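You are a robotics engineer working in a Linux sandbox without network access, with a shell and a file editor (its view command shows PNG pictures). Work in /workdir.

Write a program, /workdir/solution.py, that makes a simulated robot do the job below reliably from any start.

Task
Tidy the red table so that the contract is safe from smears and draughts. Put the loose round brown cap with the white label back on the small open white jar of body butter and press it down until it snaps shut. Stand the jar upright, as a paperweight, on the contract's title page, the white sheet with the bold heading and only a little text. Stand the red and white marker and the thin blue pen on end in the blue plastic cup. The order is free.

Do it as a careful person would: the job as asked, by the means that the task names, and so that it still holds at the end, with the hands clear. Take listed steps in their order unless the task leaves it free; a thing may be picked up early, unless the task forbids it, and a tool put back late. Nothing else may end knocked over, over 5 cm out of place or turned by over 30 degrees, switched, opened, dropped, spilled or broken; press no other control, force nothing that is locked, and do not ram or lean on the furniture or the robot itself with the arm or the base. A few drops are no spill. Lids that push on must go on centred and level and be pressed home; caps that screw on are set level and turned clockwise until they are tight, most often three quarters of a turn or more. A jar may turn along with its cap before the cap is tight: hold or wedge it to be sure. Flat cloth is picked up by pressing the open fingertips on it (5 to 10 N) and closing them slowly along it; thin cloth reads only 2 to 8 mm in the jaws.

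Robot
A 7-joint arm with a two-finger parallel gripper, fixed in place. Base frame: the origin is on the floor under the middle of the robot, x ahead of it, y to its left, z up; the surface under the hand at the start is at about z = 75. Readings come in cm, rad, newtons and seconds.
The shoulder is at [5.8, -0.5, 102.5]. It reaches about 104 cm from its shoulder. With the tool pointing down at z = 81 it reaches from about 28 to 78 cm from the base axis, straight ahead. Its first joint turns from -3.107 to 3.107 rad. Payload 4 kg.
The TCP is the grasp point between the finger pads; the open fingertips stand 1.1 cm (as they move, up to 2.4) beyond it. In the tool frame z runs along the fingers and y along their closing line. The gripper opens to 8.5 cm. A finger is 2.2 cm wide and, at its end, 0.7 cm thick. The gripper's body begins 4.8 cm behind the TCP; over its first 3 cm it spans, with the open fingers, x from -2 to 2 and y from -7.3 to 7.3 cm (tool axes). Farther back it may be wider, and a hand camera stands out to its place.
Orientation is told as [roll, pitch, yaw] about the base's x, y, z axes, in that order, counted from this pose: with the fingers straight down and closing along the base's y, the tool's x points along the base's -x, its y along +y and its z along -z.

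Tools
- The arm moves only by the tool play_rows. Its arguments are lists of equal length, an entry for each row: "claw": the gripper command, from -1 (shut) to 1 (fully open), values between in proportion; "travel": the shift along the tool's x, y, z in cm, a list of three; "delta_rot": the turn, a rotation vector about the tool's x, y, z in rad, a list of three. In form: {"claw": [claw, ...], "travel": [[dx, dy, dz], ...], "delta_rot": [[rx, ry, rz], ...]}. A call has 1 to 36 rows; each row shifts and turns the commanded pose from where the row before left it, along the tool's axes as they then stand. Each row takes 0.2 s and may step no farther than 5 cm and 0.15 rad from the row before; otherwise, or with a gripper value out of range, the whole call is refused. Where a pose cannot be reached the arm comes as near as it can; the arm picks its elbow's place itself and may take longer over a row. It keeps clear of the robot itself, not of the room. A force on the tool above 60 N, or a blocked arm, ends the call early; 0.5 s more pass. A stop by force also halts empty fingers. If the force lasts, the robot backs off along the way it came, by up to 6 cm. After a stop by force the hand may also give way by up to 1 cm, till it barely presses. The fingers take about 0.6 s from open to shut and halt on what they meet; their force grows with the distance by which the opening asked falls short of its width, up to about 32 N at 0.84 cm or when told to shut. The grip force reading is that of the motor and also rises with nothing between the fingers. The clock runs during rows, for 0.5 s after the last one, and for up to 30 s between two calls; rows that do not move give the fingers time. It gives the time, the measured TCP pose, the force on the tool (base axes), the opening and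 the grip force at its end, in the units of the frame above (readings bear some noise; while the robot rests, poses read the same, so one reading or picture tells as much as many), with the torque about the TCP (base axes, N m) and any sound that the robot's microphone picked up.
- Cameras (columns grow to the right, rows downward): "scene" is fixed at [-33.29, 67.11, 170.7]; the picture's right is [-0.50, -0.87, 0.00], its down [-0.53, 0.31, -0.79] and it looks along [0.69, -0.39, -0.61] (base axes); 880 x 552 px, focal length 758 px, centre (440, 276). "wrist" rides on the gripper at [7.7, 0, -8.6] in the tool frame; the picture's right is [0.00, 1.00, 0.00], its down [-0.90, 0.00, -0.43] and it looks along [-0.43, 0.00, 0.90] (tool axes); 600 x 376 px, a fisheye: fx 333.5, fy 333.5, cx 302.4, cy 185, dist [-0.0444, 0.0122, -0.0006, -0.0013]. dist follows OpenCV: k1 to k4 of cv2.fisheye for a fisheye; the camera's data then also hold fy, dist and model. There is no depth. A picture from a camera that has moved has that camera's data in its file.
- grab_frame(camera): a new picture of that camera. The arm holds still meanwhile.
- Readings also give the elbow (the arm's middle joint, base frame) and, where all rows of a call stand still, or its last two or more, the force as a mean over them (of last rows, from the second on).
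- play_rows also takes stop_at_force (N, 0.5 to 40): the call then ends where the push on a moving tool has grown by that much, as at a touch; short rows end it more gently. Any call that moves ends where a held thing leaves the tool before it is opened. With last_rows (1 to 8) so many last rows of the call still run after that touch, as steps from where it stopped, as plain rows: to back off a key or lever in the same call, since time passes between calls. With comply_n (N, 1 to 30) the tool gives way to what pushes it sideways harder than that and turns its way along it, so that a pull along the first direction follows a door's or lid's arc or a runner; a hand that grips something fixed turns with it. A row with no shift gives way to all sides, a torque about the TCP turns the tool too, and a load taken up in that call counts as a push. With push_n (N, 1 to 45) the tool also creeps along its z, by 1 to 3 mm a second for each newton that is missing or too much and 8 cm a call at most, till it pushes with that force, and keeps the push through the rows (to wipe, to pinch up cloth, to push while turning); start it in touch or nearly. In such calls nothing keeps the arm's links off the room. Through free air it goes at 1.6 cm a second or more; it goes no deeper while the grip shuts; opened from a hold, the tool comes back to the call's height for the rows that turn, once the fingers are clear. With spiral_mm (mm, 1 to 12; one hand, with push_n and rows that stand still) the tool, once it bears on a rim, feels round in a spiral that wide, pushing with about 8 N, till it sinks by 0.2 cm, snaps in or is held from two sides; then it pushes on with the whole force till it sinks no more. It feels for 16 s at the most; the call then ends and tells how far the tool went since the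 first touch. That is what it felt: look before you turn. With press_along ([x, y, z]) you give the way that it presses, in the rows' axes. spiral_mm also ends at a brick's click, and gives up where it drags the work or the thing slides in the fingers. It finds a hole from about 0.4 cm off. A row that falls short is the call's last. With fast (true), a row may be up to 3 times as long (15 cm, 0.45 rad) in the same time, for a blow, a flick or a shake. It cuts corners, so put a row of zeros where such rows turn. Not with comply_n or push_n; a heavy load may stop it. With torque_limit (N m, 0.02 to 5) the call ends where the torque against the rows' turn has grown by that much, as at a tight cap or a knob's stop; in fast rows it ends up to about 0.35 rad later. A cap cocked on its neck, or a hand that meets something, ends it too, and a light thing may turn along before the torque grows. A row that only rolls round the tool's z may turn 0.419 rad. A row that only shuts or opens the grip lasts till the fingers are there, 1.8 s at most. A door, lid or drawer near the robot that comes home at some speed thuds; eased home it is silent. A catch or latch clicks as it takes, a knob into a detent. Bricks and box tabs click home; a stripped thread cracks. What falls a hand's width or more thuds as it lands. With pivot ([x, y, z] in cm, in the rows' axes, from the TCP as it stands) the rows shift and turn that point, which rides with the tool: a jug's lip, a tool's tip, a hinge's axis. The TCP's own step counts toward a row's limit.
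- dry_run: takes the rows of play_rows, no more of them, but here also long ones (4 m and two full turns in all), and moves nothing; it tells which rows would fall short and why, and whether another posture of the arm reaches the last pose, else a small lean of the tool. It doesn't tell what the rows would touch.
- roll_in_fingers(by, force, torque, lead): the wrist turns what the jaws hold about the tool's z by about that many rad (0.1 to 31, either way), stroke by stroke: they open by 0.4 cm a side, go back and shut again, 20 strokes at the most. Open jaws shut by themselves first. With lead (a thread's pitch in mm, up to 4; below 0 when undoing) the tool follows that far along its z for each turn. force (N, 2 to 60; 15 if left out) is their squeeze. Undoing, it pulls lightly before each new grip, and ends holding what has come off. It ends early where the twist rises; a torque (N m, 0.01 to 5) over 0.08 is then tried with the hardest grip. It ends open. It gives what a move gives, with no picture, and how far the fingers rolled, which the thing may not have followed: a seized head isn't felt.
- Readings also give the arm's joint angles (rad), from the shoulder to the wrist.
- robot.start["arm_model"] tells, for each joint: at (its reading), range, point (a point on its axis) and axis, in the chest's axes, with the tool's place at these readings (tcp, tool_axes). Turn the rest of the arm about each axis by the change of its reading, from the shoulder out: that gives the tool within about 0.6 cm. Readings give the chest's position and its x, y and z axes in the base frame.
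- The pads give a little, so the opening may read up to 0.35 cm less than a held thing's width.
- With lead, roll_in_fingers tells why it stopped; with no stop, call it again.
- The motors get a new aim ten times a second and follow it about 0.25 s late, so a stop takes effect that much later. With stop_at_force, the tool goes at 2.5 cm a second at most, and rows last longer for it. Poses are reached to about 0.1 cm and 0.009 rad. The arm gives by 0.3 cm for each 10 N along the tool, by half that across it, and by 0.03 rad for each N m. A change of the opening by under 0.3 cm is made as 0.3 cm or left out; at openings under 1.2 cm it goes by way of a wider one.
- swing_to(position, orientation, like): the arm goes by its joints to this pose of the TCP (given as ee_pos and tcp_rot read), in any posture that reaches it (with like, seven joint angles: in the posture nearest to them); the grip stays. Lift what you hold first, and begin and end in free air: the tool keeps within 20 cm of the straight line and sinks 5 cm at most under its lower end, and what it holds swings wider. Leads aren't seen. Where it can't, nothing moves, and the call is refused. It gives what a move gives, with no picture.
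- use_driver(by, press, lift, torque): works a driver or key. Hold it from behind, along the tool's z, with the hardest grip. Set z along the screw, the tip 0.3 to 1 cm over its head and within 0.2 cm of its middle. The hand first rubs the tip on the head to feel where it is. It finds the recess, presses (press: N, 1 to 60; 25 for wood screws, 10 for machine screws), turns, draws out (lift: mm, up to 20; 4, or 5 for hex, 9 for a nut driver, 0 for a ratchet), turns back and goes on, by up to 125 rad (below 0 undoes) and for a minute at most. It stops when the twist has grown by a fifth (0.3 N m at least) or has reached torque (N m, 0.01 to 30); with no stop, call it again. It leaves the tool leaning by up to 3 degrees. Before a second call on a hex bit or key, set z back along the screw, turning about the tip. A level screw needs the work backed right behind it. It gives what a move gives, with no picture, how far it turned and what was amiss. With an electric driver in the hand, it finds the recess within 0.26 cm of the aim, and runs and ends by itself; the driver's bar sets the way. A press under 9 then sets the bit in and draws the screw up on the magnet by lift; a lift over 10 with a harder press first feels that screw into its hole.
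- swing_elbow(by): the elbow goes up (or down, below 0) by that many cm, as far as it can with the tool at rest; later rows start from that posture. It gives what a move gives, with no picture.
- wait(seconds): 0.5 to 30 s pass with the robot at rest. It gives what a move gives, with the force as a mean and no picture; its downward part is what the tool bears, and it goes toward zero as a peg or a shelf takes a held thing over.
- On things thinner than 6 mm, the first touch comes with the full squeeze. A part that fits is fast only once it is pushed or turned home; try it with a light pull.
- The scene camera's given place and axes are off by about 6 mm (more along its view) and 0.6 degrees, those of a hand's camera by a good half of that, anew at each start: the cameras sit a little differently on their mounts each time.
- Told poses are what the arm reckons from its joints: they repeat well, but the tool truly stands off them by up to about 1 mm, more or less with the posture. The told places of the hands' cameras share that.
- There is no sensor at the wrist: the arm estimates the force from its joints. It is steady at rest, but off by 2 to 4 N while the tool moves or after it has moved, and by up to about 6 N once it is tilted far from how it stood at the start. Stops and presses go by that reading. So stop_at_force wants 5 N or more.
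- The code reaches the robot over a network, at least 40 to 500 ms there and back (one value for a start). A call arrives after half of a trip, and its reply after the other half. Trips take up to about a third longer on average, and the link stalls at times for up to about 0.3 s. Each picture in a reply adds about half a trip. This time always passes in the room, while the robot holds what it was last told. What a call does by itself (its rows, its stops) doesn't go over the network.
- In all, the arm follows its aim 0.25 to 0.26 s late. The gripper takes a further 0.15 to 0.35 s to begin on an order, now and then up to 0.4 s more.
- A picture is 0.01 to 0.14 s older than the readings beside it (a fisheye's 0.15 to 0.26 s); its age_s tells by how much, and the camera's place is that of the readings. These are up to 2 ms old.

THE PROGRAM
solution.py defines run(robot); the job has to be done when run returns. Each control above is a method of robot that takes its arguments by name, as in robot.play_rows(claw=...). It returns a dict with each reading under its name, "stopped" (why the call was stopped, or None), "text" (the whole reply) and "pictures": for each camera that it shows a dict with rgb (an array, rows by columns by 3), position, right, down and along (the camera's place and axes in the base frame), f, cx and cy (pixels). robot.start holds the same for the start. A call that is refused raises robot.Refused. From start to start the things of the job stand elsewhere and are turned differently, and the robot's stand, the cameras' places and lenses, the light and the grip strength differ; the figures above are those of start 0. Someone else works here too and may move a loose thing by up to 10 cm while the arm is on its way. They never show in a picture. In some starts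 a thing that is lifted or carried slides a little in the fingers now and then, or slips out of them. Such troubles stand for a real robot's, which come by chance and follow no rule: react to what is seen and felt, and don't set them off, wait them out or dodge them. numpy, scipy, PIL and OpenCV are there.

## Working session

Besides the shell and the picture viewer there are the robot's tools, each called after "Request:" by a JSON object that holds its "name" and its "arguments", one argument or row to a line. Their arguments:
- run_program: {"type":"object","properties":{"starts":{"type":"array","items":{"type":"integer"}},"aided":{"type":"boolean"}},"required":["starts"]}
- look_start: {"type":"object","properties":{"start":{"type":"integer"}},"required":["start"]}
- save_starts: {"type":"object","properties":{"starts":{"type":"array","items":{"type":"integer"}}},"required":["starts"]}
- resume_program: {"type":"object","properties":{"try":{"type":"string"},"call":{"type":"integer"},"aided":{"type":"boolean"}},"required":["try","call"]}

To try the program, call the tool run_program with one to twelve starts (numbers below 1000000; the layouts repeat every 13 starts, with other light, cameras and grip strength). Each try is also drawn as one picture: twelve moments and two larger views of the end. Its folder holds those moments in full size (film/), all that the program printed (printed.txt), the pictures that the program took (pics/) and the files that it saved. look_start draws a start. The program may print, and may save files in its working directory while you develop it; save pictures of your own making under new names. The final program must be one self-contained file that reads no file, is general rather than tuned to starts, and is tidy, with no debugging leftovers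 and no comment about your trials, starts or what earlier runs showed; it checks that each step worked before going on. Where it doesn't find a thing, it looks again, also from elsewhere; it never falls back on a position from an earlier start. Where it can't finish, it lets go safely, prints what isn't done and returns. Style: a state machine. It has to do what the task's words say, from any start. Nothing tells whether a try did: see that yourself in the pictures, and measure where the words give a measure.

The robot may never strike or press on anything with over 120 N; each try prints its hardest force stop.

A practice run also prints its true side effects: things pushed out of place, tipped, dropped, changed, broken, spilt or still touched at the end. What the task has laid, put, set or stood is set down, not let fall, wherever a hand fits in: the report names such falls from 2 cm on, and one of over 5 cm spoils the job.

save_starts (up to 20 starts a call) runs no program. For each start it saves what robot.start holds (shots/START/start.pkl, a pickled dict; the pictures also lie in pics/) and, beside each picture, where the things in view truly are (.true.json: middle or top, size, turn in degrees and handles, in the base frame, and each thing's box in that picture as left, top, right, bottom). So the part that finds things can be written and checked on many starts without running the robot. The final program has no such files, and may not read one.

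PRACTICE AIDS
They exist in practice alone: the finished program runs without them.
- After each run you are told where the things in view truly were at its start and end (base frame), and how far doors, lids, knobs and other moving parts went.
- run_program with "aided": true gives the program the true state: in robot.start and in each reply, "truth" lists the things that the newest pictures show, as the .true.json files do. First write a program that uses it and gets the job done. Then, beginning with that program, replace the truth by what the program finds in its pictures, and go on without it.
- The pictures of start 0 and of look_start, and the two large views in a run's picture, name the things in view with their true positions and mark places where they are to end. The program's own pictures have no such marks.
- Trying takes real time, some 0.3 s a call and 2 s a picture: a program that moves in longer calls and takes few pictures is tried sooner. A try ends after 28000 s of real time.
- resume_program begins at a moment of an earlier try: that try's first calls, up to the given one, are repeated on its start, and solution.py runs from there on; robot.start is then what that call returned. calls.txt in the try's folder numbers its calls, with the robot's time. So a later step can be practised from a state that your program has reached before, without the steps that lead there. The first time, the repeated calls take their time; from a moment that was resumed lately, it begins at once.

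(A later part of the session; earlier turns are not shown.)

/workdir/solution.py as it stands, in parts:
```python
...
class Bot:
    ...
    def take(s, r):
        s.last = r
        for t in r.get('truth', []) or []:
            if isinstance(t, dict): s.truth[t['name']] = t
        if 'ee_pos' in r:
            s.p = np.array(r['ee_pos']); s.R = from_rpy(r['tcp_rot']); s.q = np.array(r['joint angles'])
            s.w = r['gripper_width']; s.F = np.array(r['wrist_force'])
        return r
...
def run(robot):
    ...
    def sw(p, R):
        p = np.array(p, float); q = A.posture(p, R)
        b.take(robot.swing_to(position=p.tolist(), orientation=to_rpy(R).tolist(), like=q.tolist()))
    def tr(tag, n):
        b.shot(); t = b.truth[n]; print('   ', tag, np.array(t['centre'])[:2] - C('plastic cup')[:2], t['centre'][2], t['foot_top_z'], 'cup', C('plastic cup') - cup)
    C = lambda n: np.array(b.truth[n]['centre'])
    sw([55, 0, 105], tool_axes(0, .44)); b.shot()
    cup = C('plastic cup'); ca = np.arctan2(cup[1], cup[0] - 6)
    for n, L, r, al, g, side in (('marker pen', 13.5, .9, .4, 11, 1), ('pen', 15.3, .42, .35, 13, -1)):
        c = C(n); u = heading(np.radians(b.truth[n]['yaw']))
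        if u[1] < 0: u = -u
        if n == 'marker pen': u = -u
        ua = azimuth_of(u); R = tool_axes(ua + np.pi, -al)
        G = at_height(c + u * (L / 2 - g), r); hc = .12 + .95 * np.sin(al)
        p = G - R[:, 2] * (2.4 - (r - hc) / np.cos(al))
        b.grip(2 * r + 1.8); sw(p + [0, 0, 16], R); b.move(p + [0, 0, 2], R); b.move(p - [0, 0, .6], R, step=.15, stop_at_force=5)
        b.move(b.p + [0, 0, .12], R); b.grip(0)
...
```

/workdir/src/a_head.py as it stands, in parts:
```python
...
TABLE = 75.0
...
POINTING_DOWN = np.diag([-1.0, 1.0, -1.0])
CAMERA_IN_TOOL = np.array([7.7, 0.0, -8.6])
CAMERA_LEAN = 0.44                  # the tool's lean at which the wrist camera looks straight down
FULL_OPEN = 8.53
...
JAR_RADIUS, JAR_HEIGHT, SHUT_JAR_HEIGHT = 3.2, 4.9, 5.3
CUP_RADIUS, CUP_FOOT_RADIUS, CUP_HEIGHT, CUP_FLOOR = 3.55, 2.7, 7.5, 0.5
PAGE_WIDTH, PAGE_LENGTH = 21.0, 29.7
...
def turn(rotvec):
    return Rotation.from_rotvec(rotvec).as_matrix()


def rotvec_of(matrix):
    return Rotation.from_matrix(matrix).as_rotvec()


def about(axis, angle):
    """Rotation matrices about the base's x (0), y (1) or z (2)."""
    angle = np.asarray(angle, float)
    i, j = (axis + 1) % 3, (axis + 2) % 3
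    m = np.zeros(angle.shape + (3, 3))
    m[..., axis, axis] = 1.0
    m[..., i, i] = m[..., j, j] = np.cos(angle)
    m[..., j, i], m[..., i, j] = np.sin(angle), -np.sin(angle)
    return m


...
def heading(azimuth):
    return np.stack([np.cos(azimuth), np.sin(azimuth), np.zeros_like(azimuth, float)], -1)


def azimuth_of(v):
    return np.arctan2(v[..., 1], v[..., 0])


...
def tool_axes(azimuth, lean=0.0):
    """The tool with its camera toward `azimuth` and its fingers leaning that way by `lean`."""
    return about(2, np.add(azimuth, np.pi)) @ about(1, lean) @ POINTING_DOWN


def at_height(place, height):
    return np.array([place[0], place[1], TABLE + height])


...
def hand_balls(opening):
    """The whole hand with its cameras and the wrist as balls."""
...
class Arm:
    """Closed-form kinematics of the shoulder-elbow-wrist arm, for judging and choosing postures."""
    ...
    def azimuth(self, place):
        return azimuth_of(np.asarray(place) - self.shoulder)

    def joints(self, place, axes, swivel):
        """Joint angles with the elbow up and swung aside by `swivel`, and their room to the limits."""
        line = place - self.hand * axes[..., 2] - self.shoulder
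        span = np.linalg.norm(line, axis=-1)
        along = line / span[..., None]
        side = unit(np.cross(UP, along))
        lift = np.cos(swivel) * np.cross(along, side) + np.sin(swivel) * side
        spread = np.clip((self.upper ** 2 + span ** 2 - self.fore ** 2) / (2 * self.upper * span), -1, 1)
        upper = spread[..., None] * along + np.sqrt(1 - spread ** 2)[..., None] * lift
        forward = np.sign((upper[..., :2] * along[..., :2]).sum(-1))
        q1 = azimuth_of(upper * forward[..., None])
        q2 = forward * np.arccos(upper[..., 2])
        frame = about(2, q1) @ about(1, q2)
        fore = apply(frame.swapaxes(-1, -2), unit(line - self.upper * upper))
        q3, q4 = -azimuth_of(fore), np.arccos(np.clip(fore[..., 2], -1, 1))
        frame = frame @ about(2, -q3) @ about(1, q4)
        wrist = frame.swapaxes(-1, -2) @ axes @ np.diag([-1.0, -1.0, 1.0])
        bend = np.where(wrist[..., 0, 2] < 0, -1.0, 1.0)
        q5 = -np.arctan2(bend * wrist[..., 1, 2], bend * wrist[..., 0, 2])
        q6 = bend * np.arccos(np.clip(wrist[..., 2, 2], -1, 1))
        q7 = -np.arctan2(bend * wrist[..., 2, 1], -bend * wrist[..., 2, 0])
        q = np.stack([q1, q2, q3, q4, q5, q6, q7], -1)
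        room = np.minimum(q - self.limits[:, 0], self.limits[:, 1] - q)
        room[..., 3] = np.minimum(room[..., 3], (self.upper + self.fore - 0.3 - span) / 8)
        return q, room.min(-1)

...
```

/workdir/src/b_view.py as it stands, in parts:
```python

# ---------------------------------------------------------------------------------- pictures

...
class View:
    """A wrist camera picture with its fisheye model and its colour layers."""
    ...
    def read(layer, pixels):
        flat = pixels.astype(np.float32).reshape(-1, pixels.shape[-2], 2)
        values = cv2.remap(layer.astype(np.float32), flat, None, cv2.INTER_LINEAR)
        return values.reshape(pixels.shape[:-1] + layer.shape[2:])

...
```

View /workdir/pics/m.png

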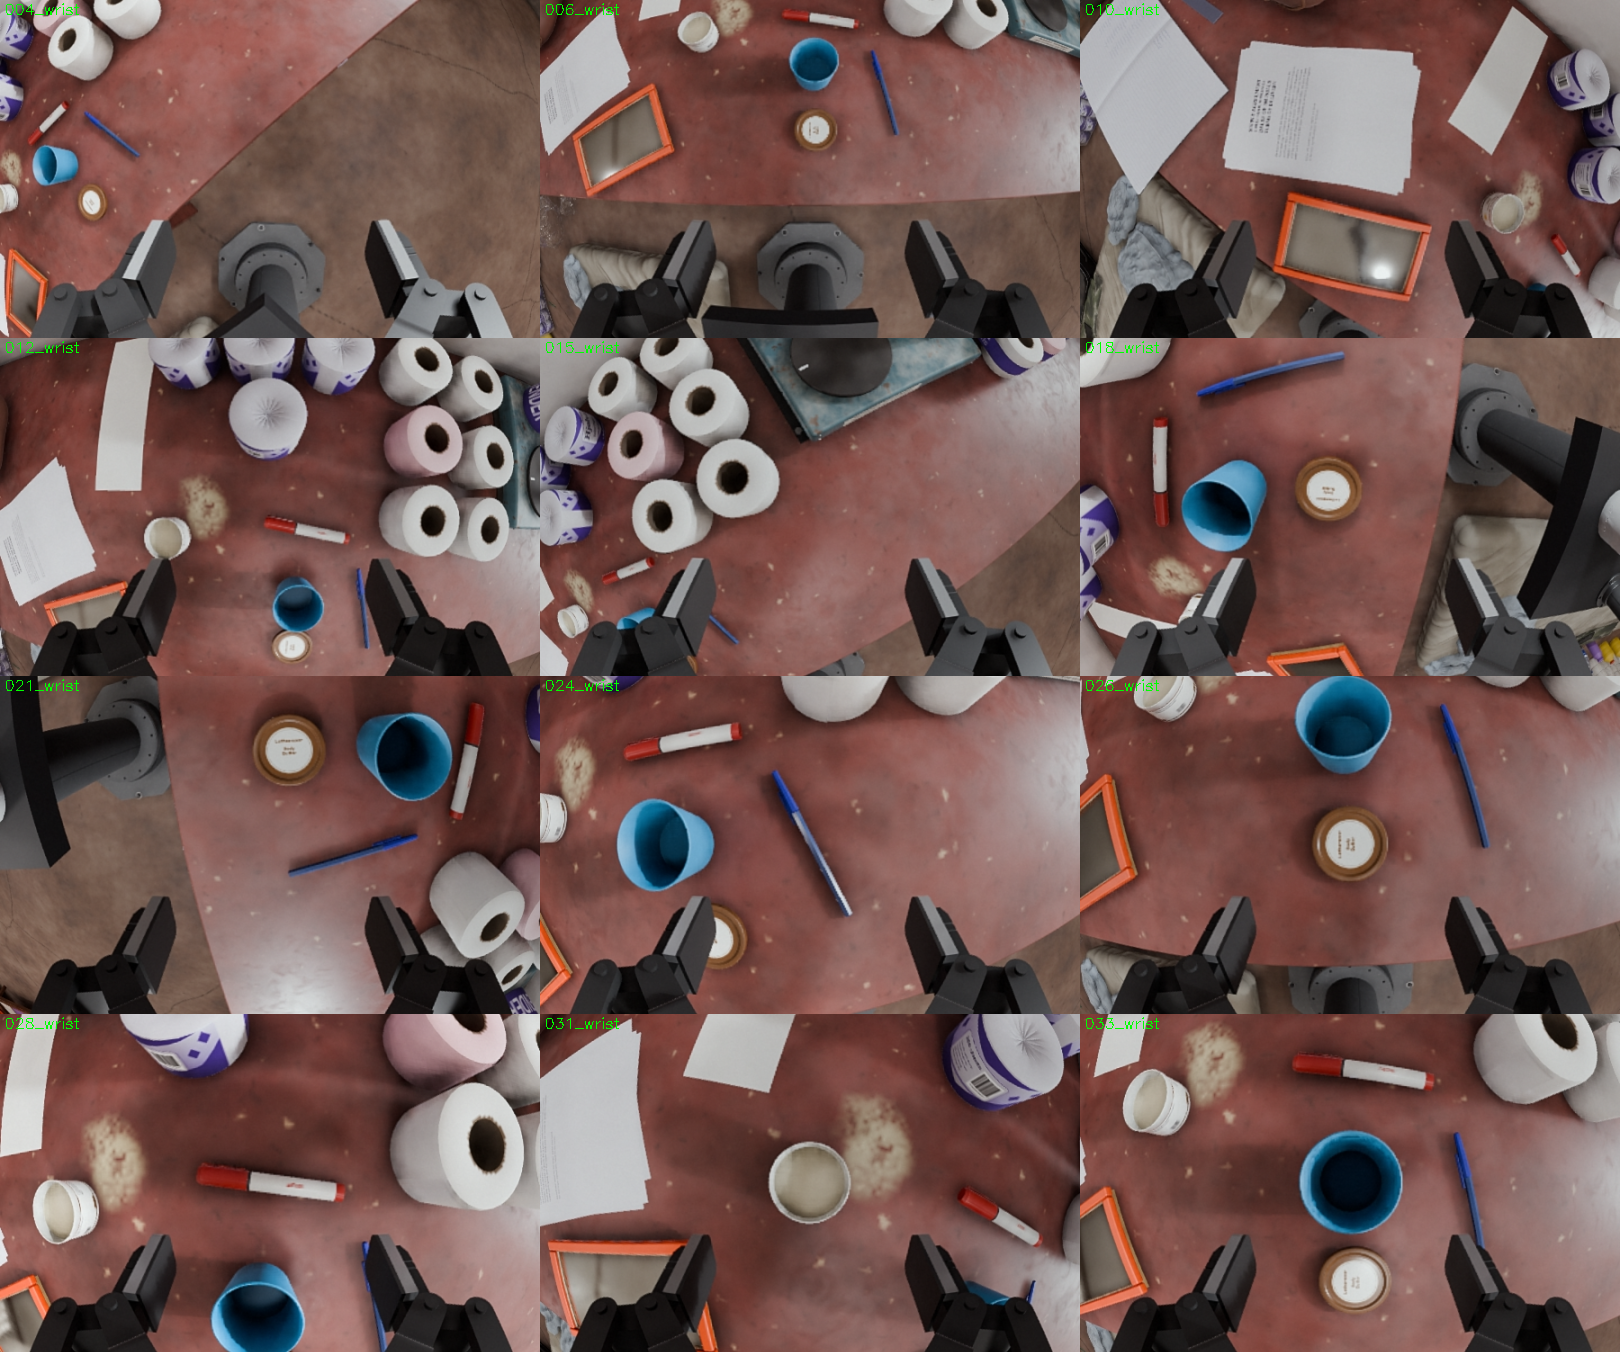

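```bash
cd /workdir; python3 - <<'E'
import pickle, numpy as np
s=pickle.load(open('shots/0/start.pkl','rb'))
m=s['arm_model']
for k,v in m.items(): print(k, np.round(v,3).tolist())
E
sed -n 1,12p runs/007_start0/calls.txt; tail -3 runs/007_start0/calls.txt; python3 - <<'E'
import pickle, numpy as np
for i in range(13):
    s=pickle.load(open(f'/workdir/shots/{i}/start.pkl','rb')); print(i, s['ee_pos'], s['tcp_rot'], s['joint angles'], s['chest position'])
E
```

```text
at [-0.364, 0.581, 0.441, 1.291, -0.244, 1.322, -2.34]
range [[-3.054, 3.054], [-2.199, 2.199], [-3.054, 3.054], [0.035, 2.531], [-3.054, 3.054], [-2.042, 2.042], [-3.054, 3.054]]
point [[6.0, 0.0, -12.84], [5.81, -0.5, 0.0], [16.37, -5.21, 17.59], [27.57, -8.87, 35.02], [42.04, -22.92, 29.74], [49.2, -30.29, 27.12], [49.21, -30.27, 10.38]]
axis [[0.0, 0.0, 1.0], [0.356, 0.934, 0.0], [-0.513, 0.196, -0.836], [0.656, 0.718, -0.234], [-0.674, 0.696, 0.247], [0.718, 0.696, 0.0], [0.0, -0.0, 1.0]]
1 7.7 s swing_to
2 8.0 s grab_frame
3 10.2 s play_rows
4 15.3 s swing_to
5 17.1 s play_rows
6 21.5 s play_rows
7 22.5 s play_rows
8 24.5 s play_rows
9 26.4 s play_rows
7 22.5 s play_rows
8 24.5 s play_rows
9 26.4 s play_rows
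0 [49.21, -30.27, 98.64] [0.0, 0.0, 0.0] [-0.365, 0.581, 0.442, 1.292, -0.244, 1.321, -2.34] [-0.0, -0.01, 102.49]
1 [44.49, 11.61, 107.22] [0.0, 0.0, 0.0] [-0.476, 0.424, -1.15, 1.497, 0.387, 1.47, 2.463] [0.0, 0.01, 102.47]
2 [47.4, 26.57, 105.73] [0.0, 0.0, 0.0] [0.384, 0.463, -0.309, 1.243, 0.138, 1.456, 2.464] [0.02, 0.0, 102.48]
3 [48.2, -15.43, 108.29] [0.0, 0.0, 0.0] [-0.021, 0.344, 0.494, 1.351, -0.162, 1.487, -2.637] [-0.0, -0.02, 102.49]
4 [51.19, -18.13, 98.7] [0.0, 0.0, 0.0] [0.042, 0.522, 0.689, 1.456, -0.337, 1.285, -2.464] [-0.01, -0.01, 102.49]
5 [54.19, -4.36, 98.16] [0.0, -0.002, 0.0] [0.386, 0.538, 0.773, 1.482, -0.382, 1.278, -2.712] [0.01, -0.0, 102.5]
6 [42.25, 9.66, 108.5] [0.0, 0.0, 0.0] [-0.654, 0.422, -1.346, 1.538, 0.412, 1.51, 2.443] [0.01, -0.02, 102.49]
7 [49.93, 14.04, 105.28] [0.0, 0.0, 0.002] [-0.178, 0.478, -0.794, 1.356, 0.337, 1.443, 2.543] [0.01, 0.01, 102.48]
8 [45.48, -3.5, 107.38] [0.002, 0.002, 0.004] [2.115, -0.733, 1.403, 1.56, 0.724, 1.689, 2.482] [0.0, 0.0, 102.49]
9 [50.91, -19.12, 101.61] [0.0, -0.002, 0.0] [-0.002, 0.494, 0.658, 1.389, -0.302, 1.358, -2.477] [-0.0, -0.0, 102.47]
10 [26.78, 37.39, 105.16] [0.0, 0.0, 0.0] [1.056, 0.29, -0.007, 1.494, 0.002, 1.356, 2.079] [-0.01, -0.0, 102.49]
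11 [45.87, -3.46, 104.21] [0.002, 0.003, -0.002] [2.164, -0.885, 1.311, 1.628, 0.857, 1.735, 2.335] [0.02, 0.02, 102.49]
12 [46.66, 27.9, 101.12] [0.002, 0.0, -0.002] [0.447, 0.482, -0.246, 1.358, 0.117, 1.316, 2.445] [-0.02, 0.01, 102.49]Traceback (most recent call last):
  File "<stdin>", line 4, in <module>
    return _wrapfunc(a, 'round', decimals=decimals, out=out)
    return _wrapit(obj, method, *args, **kwds)
    result = getattr(arr, method)(*args, **kwds)
numpy._core._exceptions._UFuncOutputCastingError: Cannot cast ufunc 'multiply' output from dtype('float64') to dtype('bool') with casting rule 'same_kind'
```

```bash
cd /workdir; python3 - <<'E'
import re
s=open('src/a_head.py').read()
s=s.replace('''    def joints(self, place, axes, swivel):''','''    def pose(self, q):
        q = np.moveaxis(q, -1, 0)
        upper = about(2, q[0]) @ about(1, q[1])
        fore = upper @ about(2, -q[2]) @ about(1, q[3])
        axes = fore @ about(2, -q[4]) @ about(1, q[5]) @ about(2, np.pi - q[6])
        return self.shoulder + self.upper * upper[..., 2] + self.fore * fore[..., 2] + self.hand * axes[..., 2], axes

    def joints(self, place, axes, swivel):''')
s+='''
    def drawn_in(self, place, axes):
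        """The place, brought toward the shoulder as far as the arm's length asks for."""
        line = place - self.hand * axes[:, 2] - self.shoulder
        most = np.sqrt((self.upper + self.fore - 1.5) ** 2 - line[2] ** 2)
        return place - heading(azimuth_of(line)) * max(0.0, np.hypot(*line[:2]) - most)
'''
s=s.replace("3.55, 2.7, 7.5, 0.5","3.55, 2.7, 7.5, 0.85")
open('src/a_head.py','w').write(s)
E
cat > src/e_hand.py <<'E'

# ---------------------------------------------------------------------------------- motion

class Trouble(Exception):
    """A step did not go as it should."""


class Hand:
    """The robot's controls in terms of poses in the base frame."""

    def __init__(self, robot):
        self.robot, self.arm = robot, Arm(robot.start)
        self.claw = 1.0
        self.mount = np.zeros(6)
        self.load = np.zeros((0, 4))            # what is held, as balls in the tool frame
        self.note(robot.start)

    def note(self, reply):
        self.place = np.array(reply["ee_pos"], float)
        self.axes = Rotation.from_euler("xyz", reply["tcp_rot"]).as_matrix() @ POINTING_DOWN
        self.joints = np.array(reply["joint angles"], float)
        self.opening = reply["gripper_width"]
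        self.stopped = bool(reply.get("stopped"))
        self.heard = str(reply.get("heard") or "")

    def balls(self):
        return np.vstack([hand_balls(self.opening), self.load])

    def look(self):
        return View(self.robot.grab_frame(camera="wrist")["pictures"]["wrist"], self.opening, self.mount)

    def play(self, shifts, turns, **options):
        self.note(self.robot.play_rows(claw=[self.claw] * len(shifts), travel=np.asarray(shifts).tolist(),
                                       delta_rot=np.asarray(turns).tolist(), **options))

    def stay(self, rows=3, **options):
        self.play(np.zeros((rows, 3)), np.zeros((rows, 3)), **options)

    def open_to(self, opening):
        self.claw = float(np.clip(2 * opening / FULL_OPEN - 1, -1, 1))
        self.stay()

    def follow(self, poses, step=3.0, **options):
        """Go through the poses in straight lines; tells whether that ended without a stop."""
        rows, place, axes = [], self.place, self.axes
        for next_place, next_axes in poses:
            shift, spin = next_place - place, rotvec_of(axes.T @ next_axes)
            count = int(max(np.linalg.norm(shift) / step, np.linalg.norm(spin) / 0.1)) + 1
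            rows += [(place + shift * k / count, axes @ turn(spin * k / count)) for k in range(1, count + 1)]
            place, axes = next_place, next_axes
        for first in range(0, len(rows), 36):
            part = [(self.place, self.axes)] + rows[first:first + 36]
            steps = [(a[1].T @ (b[0] - a[0]), rotvec_of(a[1].T @ b[1])) for a, b in zip(part, part[1:])]
            self.play(*zip(*steps), **options)
            if self.stopped:
                return False
            if np.linalg.norm(self.place - part[-1][0]) > 1.0 or turn_between(self.axes, part[-1][1]) > 0.04:
                raise Trouble("the arm fell short of a pose")
        return True

    def move(self, place, axes=None, step=3.0, **options):
        if not self.follow([(place, self.axes if axes is None else axes)], step, **options):
            raise Trouble("the hand was stopped on its way")

    def touch(self, place, force=5.0):
        """Creep toward the place; tells whether something was touched on the way."""
        return not self.follow([(place, self.axes)], 0.12, stop_at_force=force)

    def rise_to(self, level):
        if self.place[2] < level - 0.5:
            self.move(self.arm.drawn_in(np.array([*self.place[:2], level]), self.axes))

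    def travel(self, place, axes, clutter):
        """Go to a pose in free air by the joints, as low as the clutter allows."""
        for level in min(self.place[2], place[2]) + np.array([0, 5, 10, 16, 23, 30]):
            self.rise_to(level)
            over = self.arm.drawn_in(np.array([*place[:2], level]), axes) if level > place[2] else place
            route = np.linspace(self.joints, self.arm.posture(over, axes), 40)
            if clutter.clearance(*self.arm.pose(route), self.balls()).min() > 2.5:
                break
        else:
            raise Trouble("there is no free way for the arm")
        legs = int(np.abs(route[-1] - route[0])[:6].max() / 1.0) + 1
        for posture in np.linspace(route[0], route[-1], legs + 1)[1:-1]:
            self.swing(*self.arm.pose(posture), posture)
        self.swing(over, axes, route[-1])
        if np.linalg.norm(place - self.place) > 0.3:
            self.move(place, axes)

    def swing(self, place, axes, posture):
        angles = Rotation.from_matrix(axes @ POINTING_DOWN).as_euler("xyz")
        try:
            self.note(self.robot.swing_to(position=place.tolist(), orientation=angles.tolist(), like=posture.tolist()))
        except self.robot.Refused as refusal:
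            raise Trouble(f"a swing was refused: {refusal}") from None
        if self.stopped:
            raise Trouble("a swing was stopped")

    def view_from(self, camera, azimuth, clutter):
        """A picture straight down from this place of the camera."""
        axes = tool_axes(azimuth, CAMERA_LEAN)
        self.travel(camera - axes @ CAMERA_IN_TOOL, axes, clutter)
        return self.look()
E
python3 - <<'E'
s=open('/workdir/src/a_head.py').read()
s=s.replace('''def about(axis, angle):''','''def turn_between(a, b):
    return float(np.linalg.norm(rotvec_of(a.T @ b)))


def about(axis, angle):''')
open('/workdir/src/a_head.py','w').write(s)
E
cat > dev/collect.py <<'E'

import pickle
class Flat:
    def clearance(self, place, axes, balls):
        return ((place[..., None, :] + balls[:, :3] @ axes.swapaxes(-1, -2))[..., 2] - balls[:, 3]).min(-1) - TABLE - 10.5
class Spy:
    def __init__(s, robot):
        s.robot = robot; s.start = robot.start; s.Refused = robot.Refused; s.log = []; s.truth = {}; s.last = robot.start; s.tag = ''
        s.take(robot.start)
    def take(s, r):
        for t in r.get('truth', []) or []: s.truth[t['name']] = t
        if 'ee_pos' in r: s.last = r
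    def __getattr__(s, n):
        def call(**k):
            r = getattr(s.robot, n)(**k); s.take(r)
            if n == 'grab_frame':
                s.log.append(dict(tag=s.tag, pic=r['pictures'][k['camera']], ee=s.last['ee_pos'], rot=s.last['tcp_rot'], w=s.last['gripper_width'], truth=dict(s.truth)))
            return r
        return call
def run(robot):
    spy = Spy(robot); h = Hand(spy); c = Flat()
    spy.tag = 'survey'
    for r, a in ((46, -35), (74, -28), (60, -12), (76, 3), (60, 18), (74, 35), (46, 38), (46, 2)):
        a = np.radians(a); h.view_from(at_height(h.arm.shoulder * [1, 1, 0] + heading(a) * (r - 6), 47), a, c)
    spy.tag = 'cal'
    for a in (-2.3, -0.8, 0.8, 2.3):
        h.view_from(at_height((52, -8), 27), a - 0.15, c)
    for n in ('pen', 'jar cap', 'marker pen', 'body butter jar', 'plastic cup', 'title contract sheet'):
        spy.tag = n; p = np.array(spy.truth[n]['centre']); a = h.arm.azimuth(p)
        if np.hypot(*p[:2]) < 46: a += 1.2
        h.view_from(at_height(p, 33 if 'sheet' in n else 27), a, c)
    print('clock', spy.last['clock'])
    pickle.dump(spy.log, open('log.pkl', 'wb'))
E
cat src/a_head.py src/b_view.py src/e_hand.py dev/collect.py > solution.py
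python3 - <<'E'
import sys,pickle; sys.path.insert(0,'/workdir')
from solution import *
for i in range(13):
    s=pickle.load(open(f'/workdir/shots/{i}/start.pkl','rb')); A=Arm(s); p,R=A.pose(np.array(s['joint angles']))
    a=np.radians(-35); ax=tool_axes(a,.44); pl=at_height(heading(a)*40+[6,0,0],47)-ax@CAMERA_IN_TOOL
    q=A.posture(pl,ax); P,RR=A.pose(np.linspace(s['joint angles'],q,40))
    print(i,np.round(p-s['ee_pos'],2),round(turn_between(R,POINTING_DOWN),3), np.round(P.min(0)),np.round(P.max(0)), Flat().clearance(P,RR,hand_balls(8.5)).min().round(1))
E
```

```text
0 [-0.49  0.06  0.3 ] 0.002 [ 36. -30.  99.] [ 49. -21. 111.] 12.4
1 [ 1.25  0.13 -0.5 ] 0.001 [ 36. -21. 106.] [ 46.  12. 111.] 19.0
2 [ 0.38  0.04 -0.16] 0.001 [ 36. -21. 106.] [ 51.  27. 111.] 19.0
3 [-0.59  0.02  0.21] 0.001 [ 36. -21. 108.] [ 48. -15. 111.] 21.9
4 [-0.75  0.14  0.42] 0.001 [ 36. -21.  99.] [ 50. -18. 111.] 12.5
5 [-0.84 -0.02  0.43] 0.003 [ 36. -21.  99.] [ 53.  -4. 111.] 12.0
6 [ 1.48 -0.01 -0.5 ] 0.001 [ 36. -21. 106.] [ 44.  10. 111.] 18.8
7 [ 0.91  0.2  -0.34] 0.003 [ 36. -21. 105.] [ 51.  14. 111.] 18.4
8 [-0.29 -1.29 -0.8 ] 0.004 [ 36. -21. 107.] [ 45.  -5. 118.] 20.0
9 [-0.7   0.11  0.36] 0.002 [ 36. -22. 102.] [ 50. -19. 111.] 15.4
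10 [ 0.09 -0.02  0.04] 0.002 [ 27. -21. 105.] [ 45.  37. 111.] 18.6
11 [-0.22 -1.14 -0.92] 0.004 [ 34. -21. 103.] [ 46.  -5. 118.] 16.7
12 [ 0.27  0.03 -0.23] 0.001 [ 36. -21. 101.] [ 51.  28. 111.] 14.3
```

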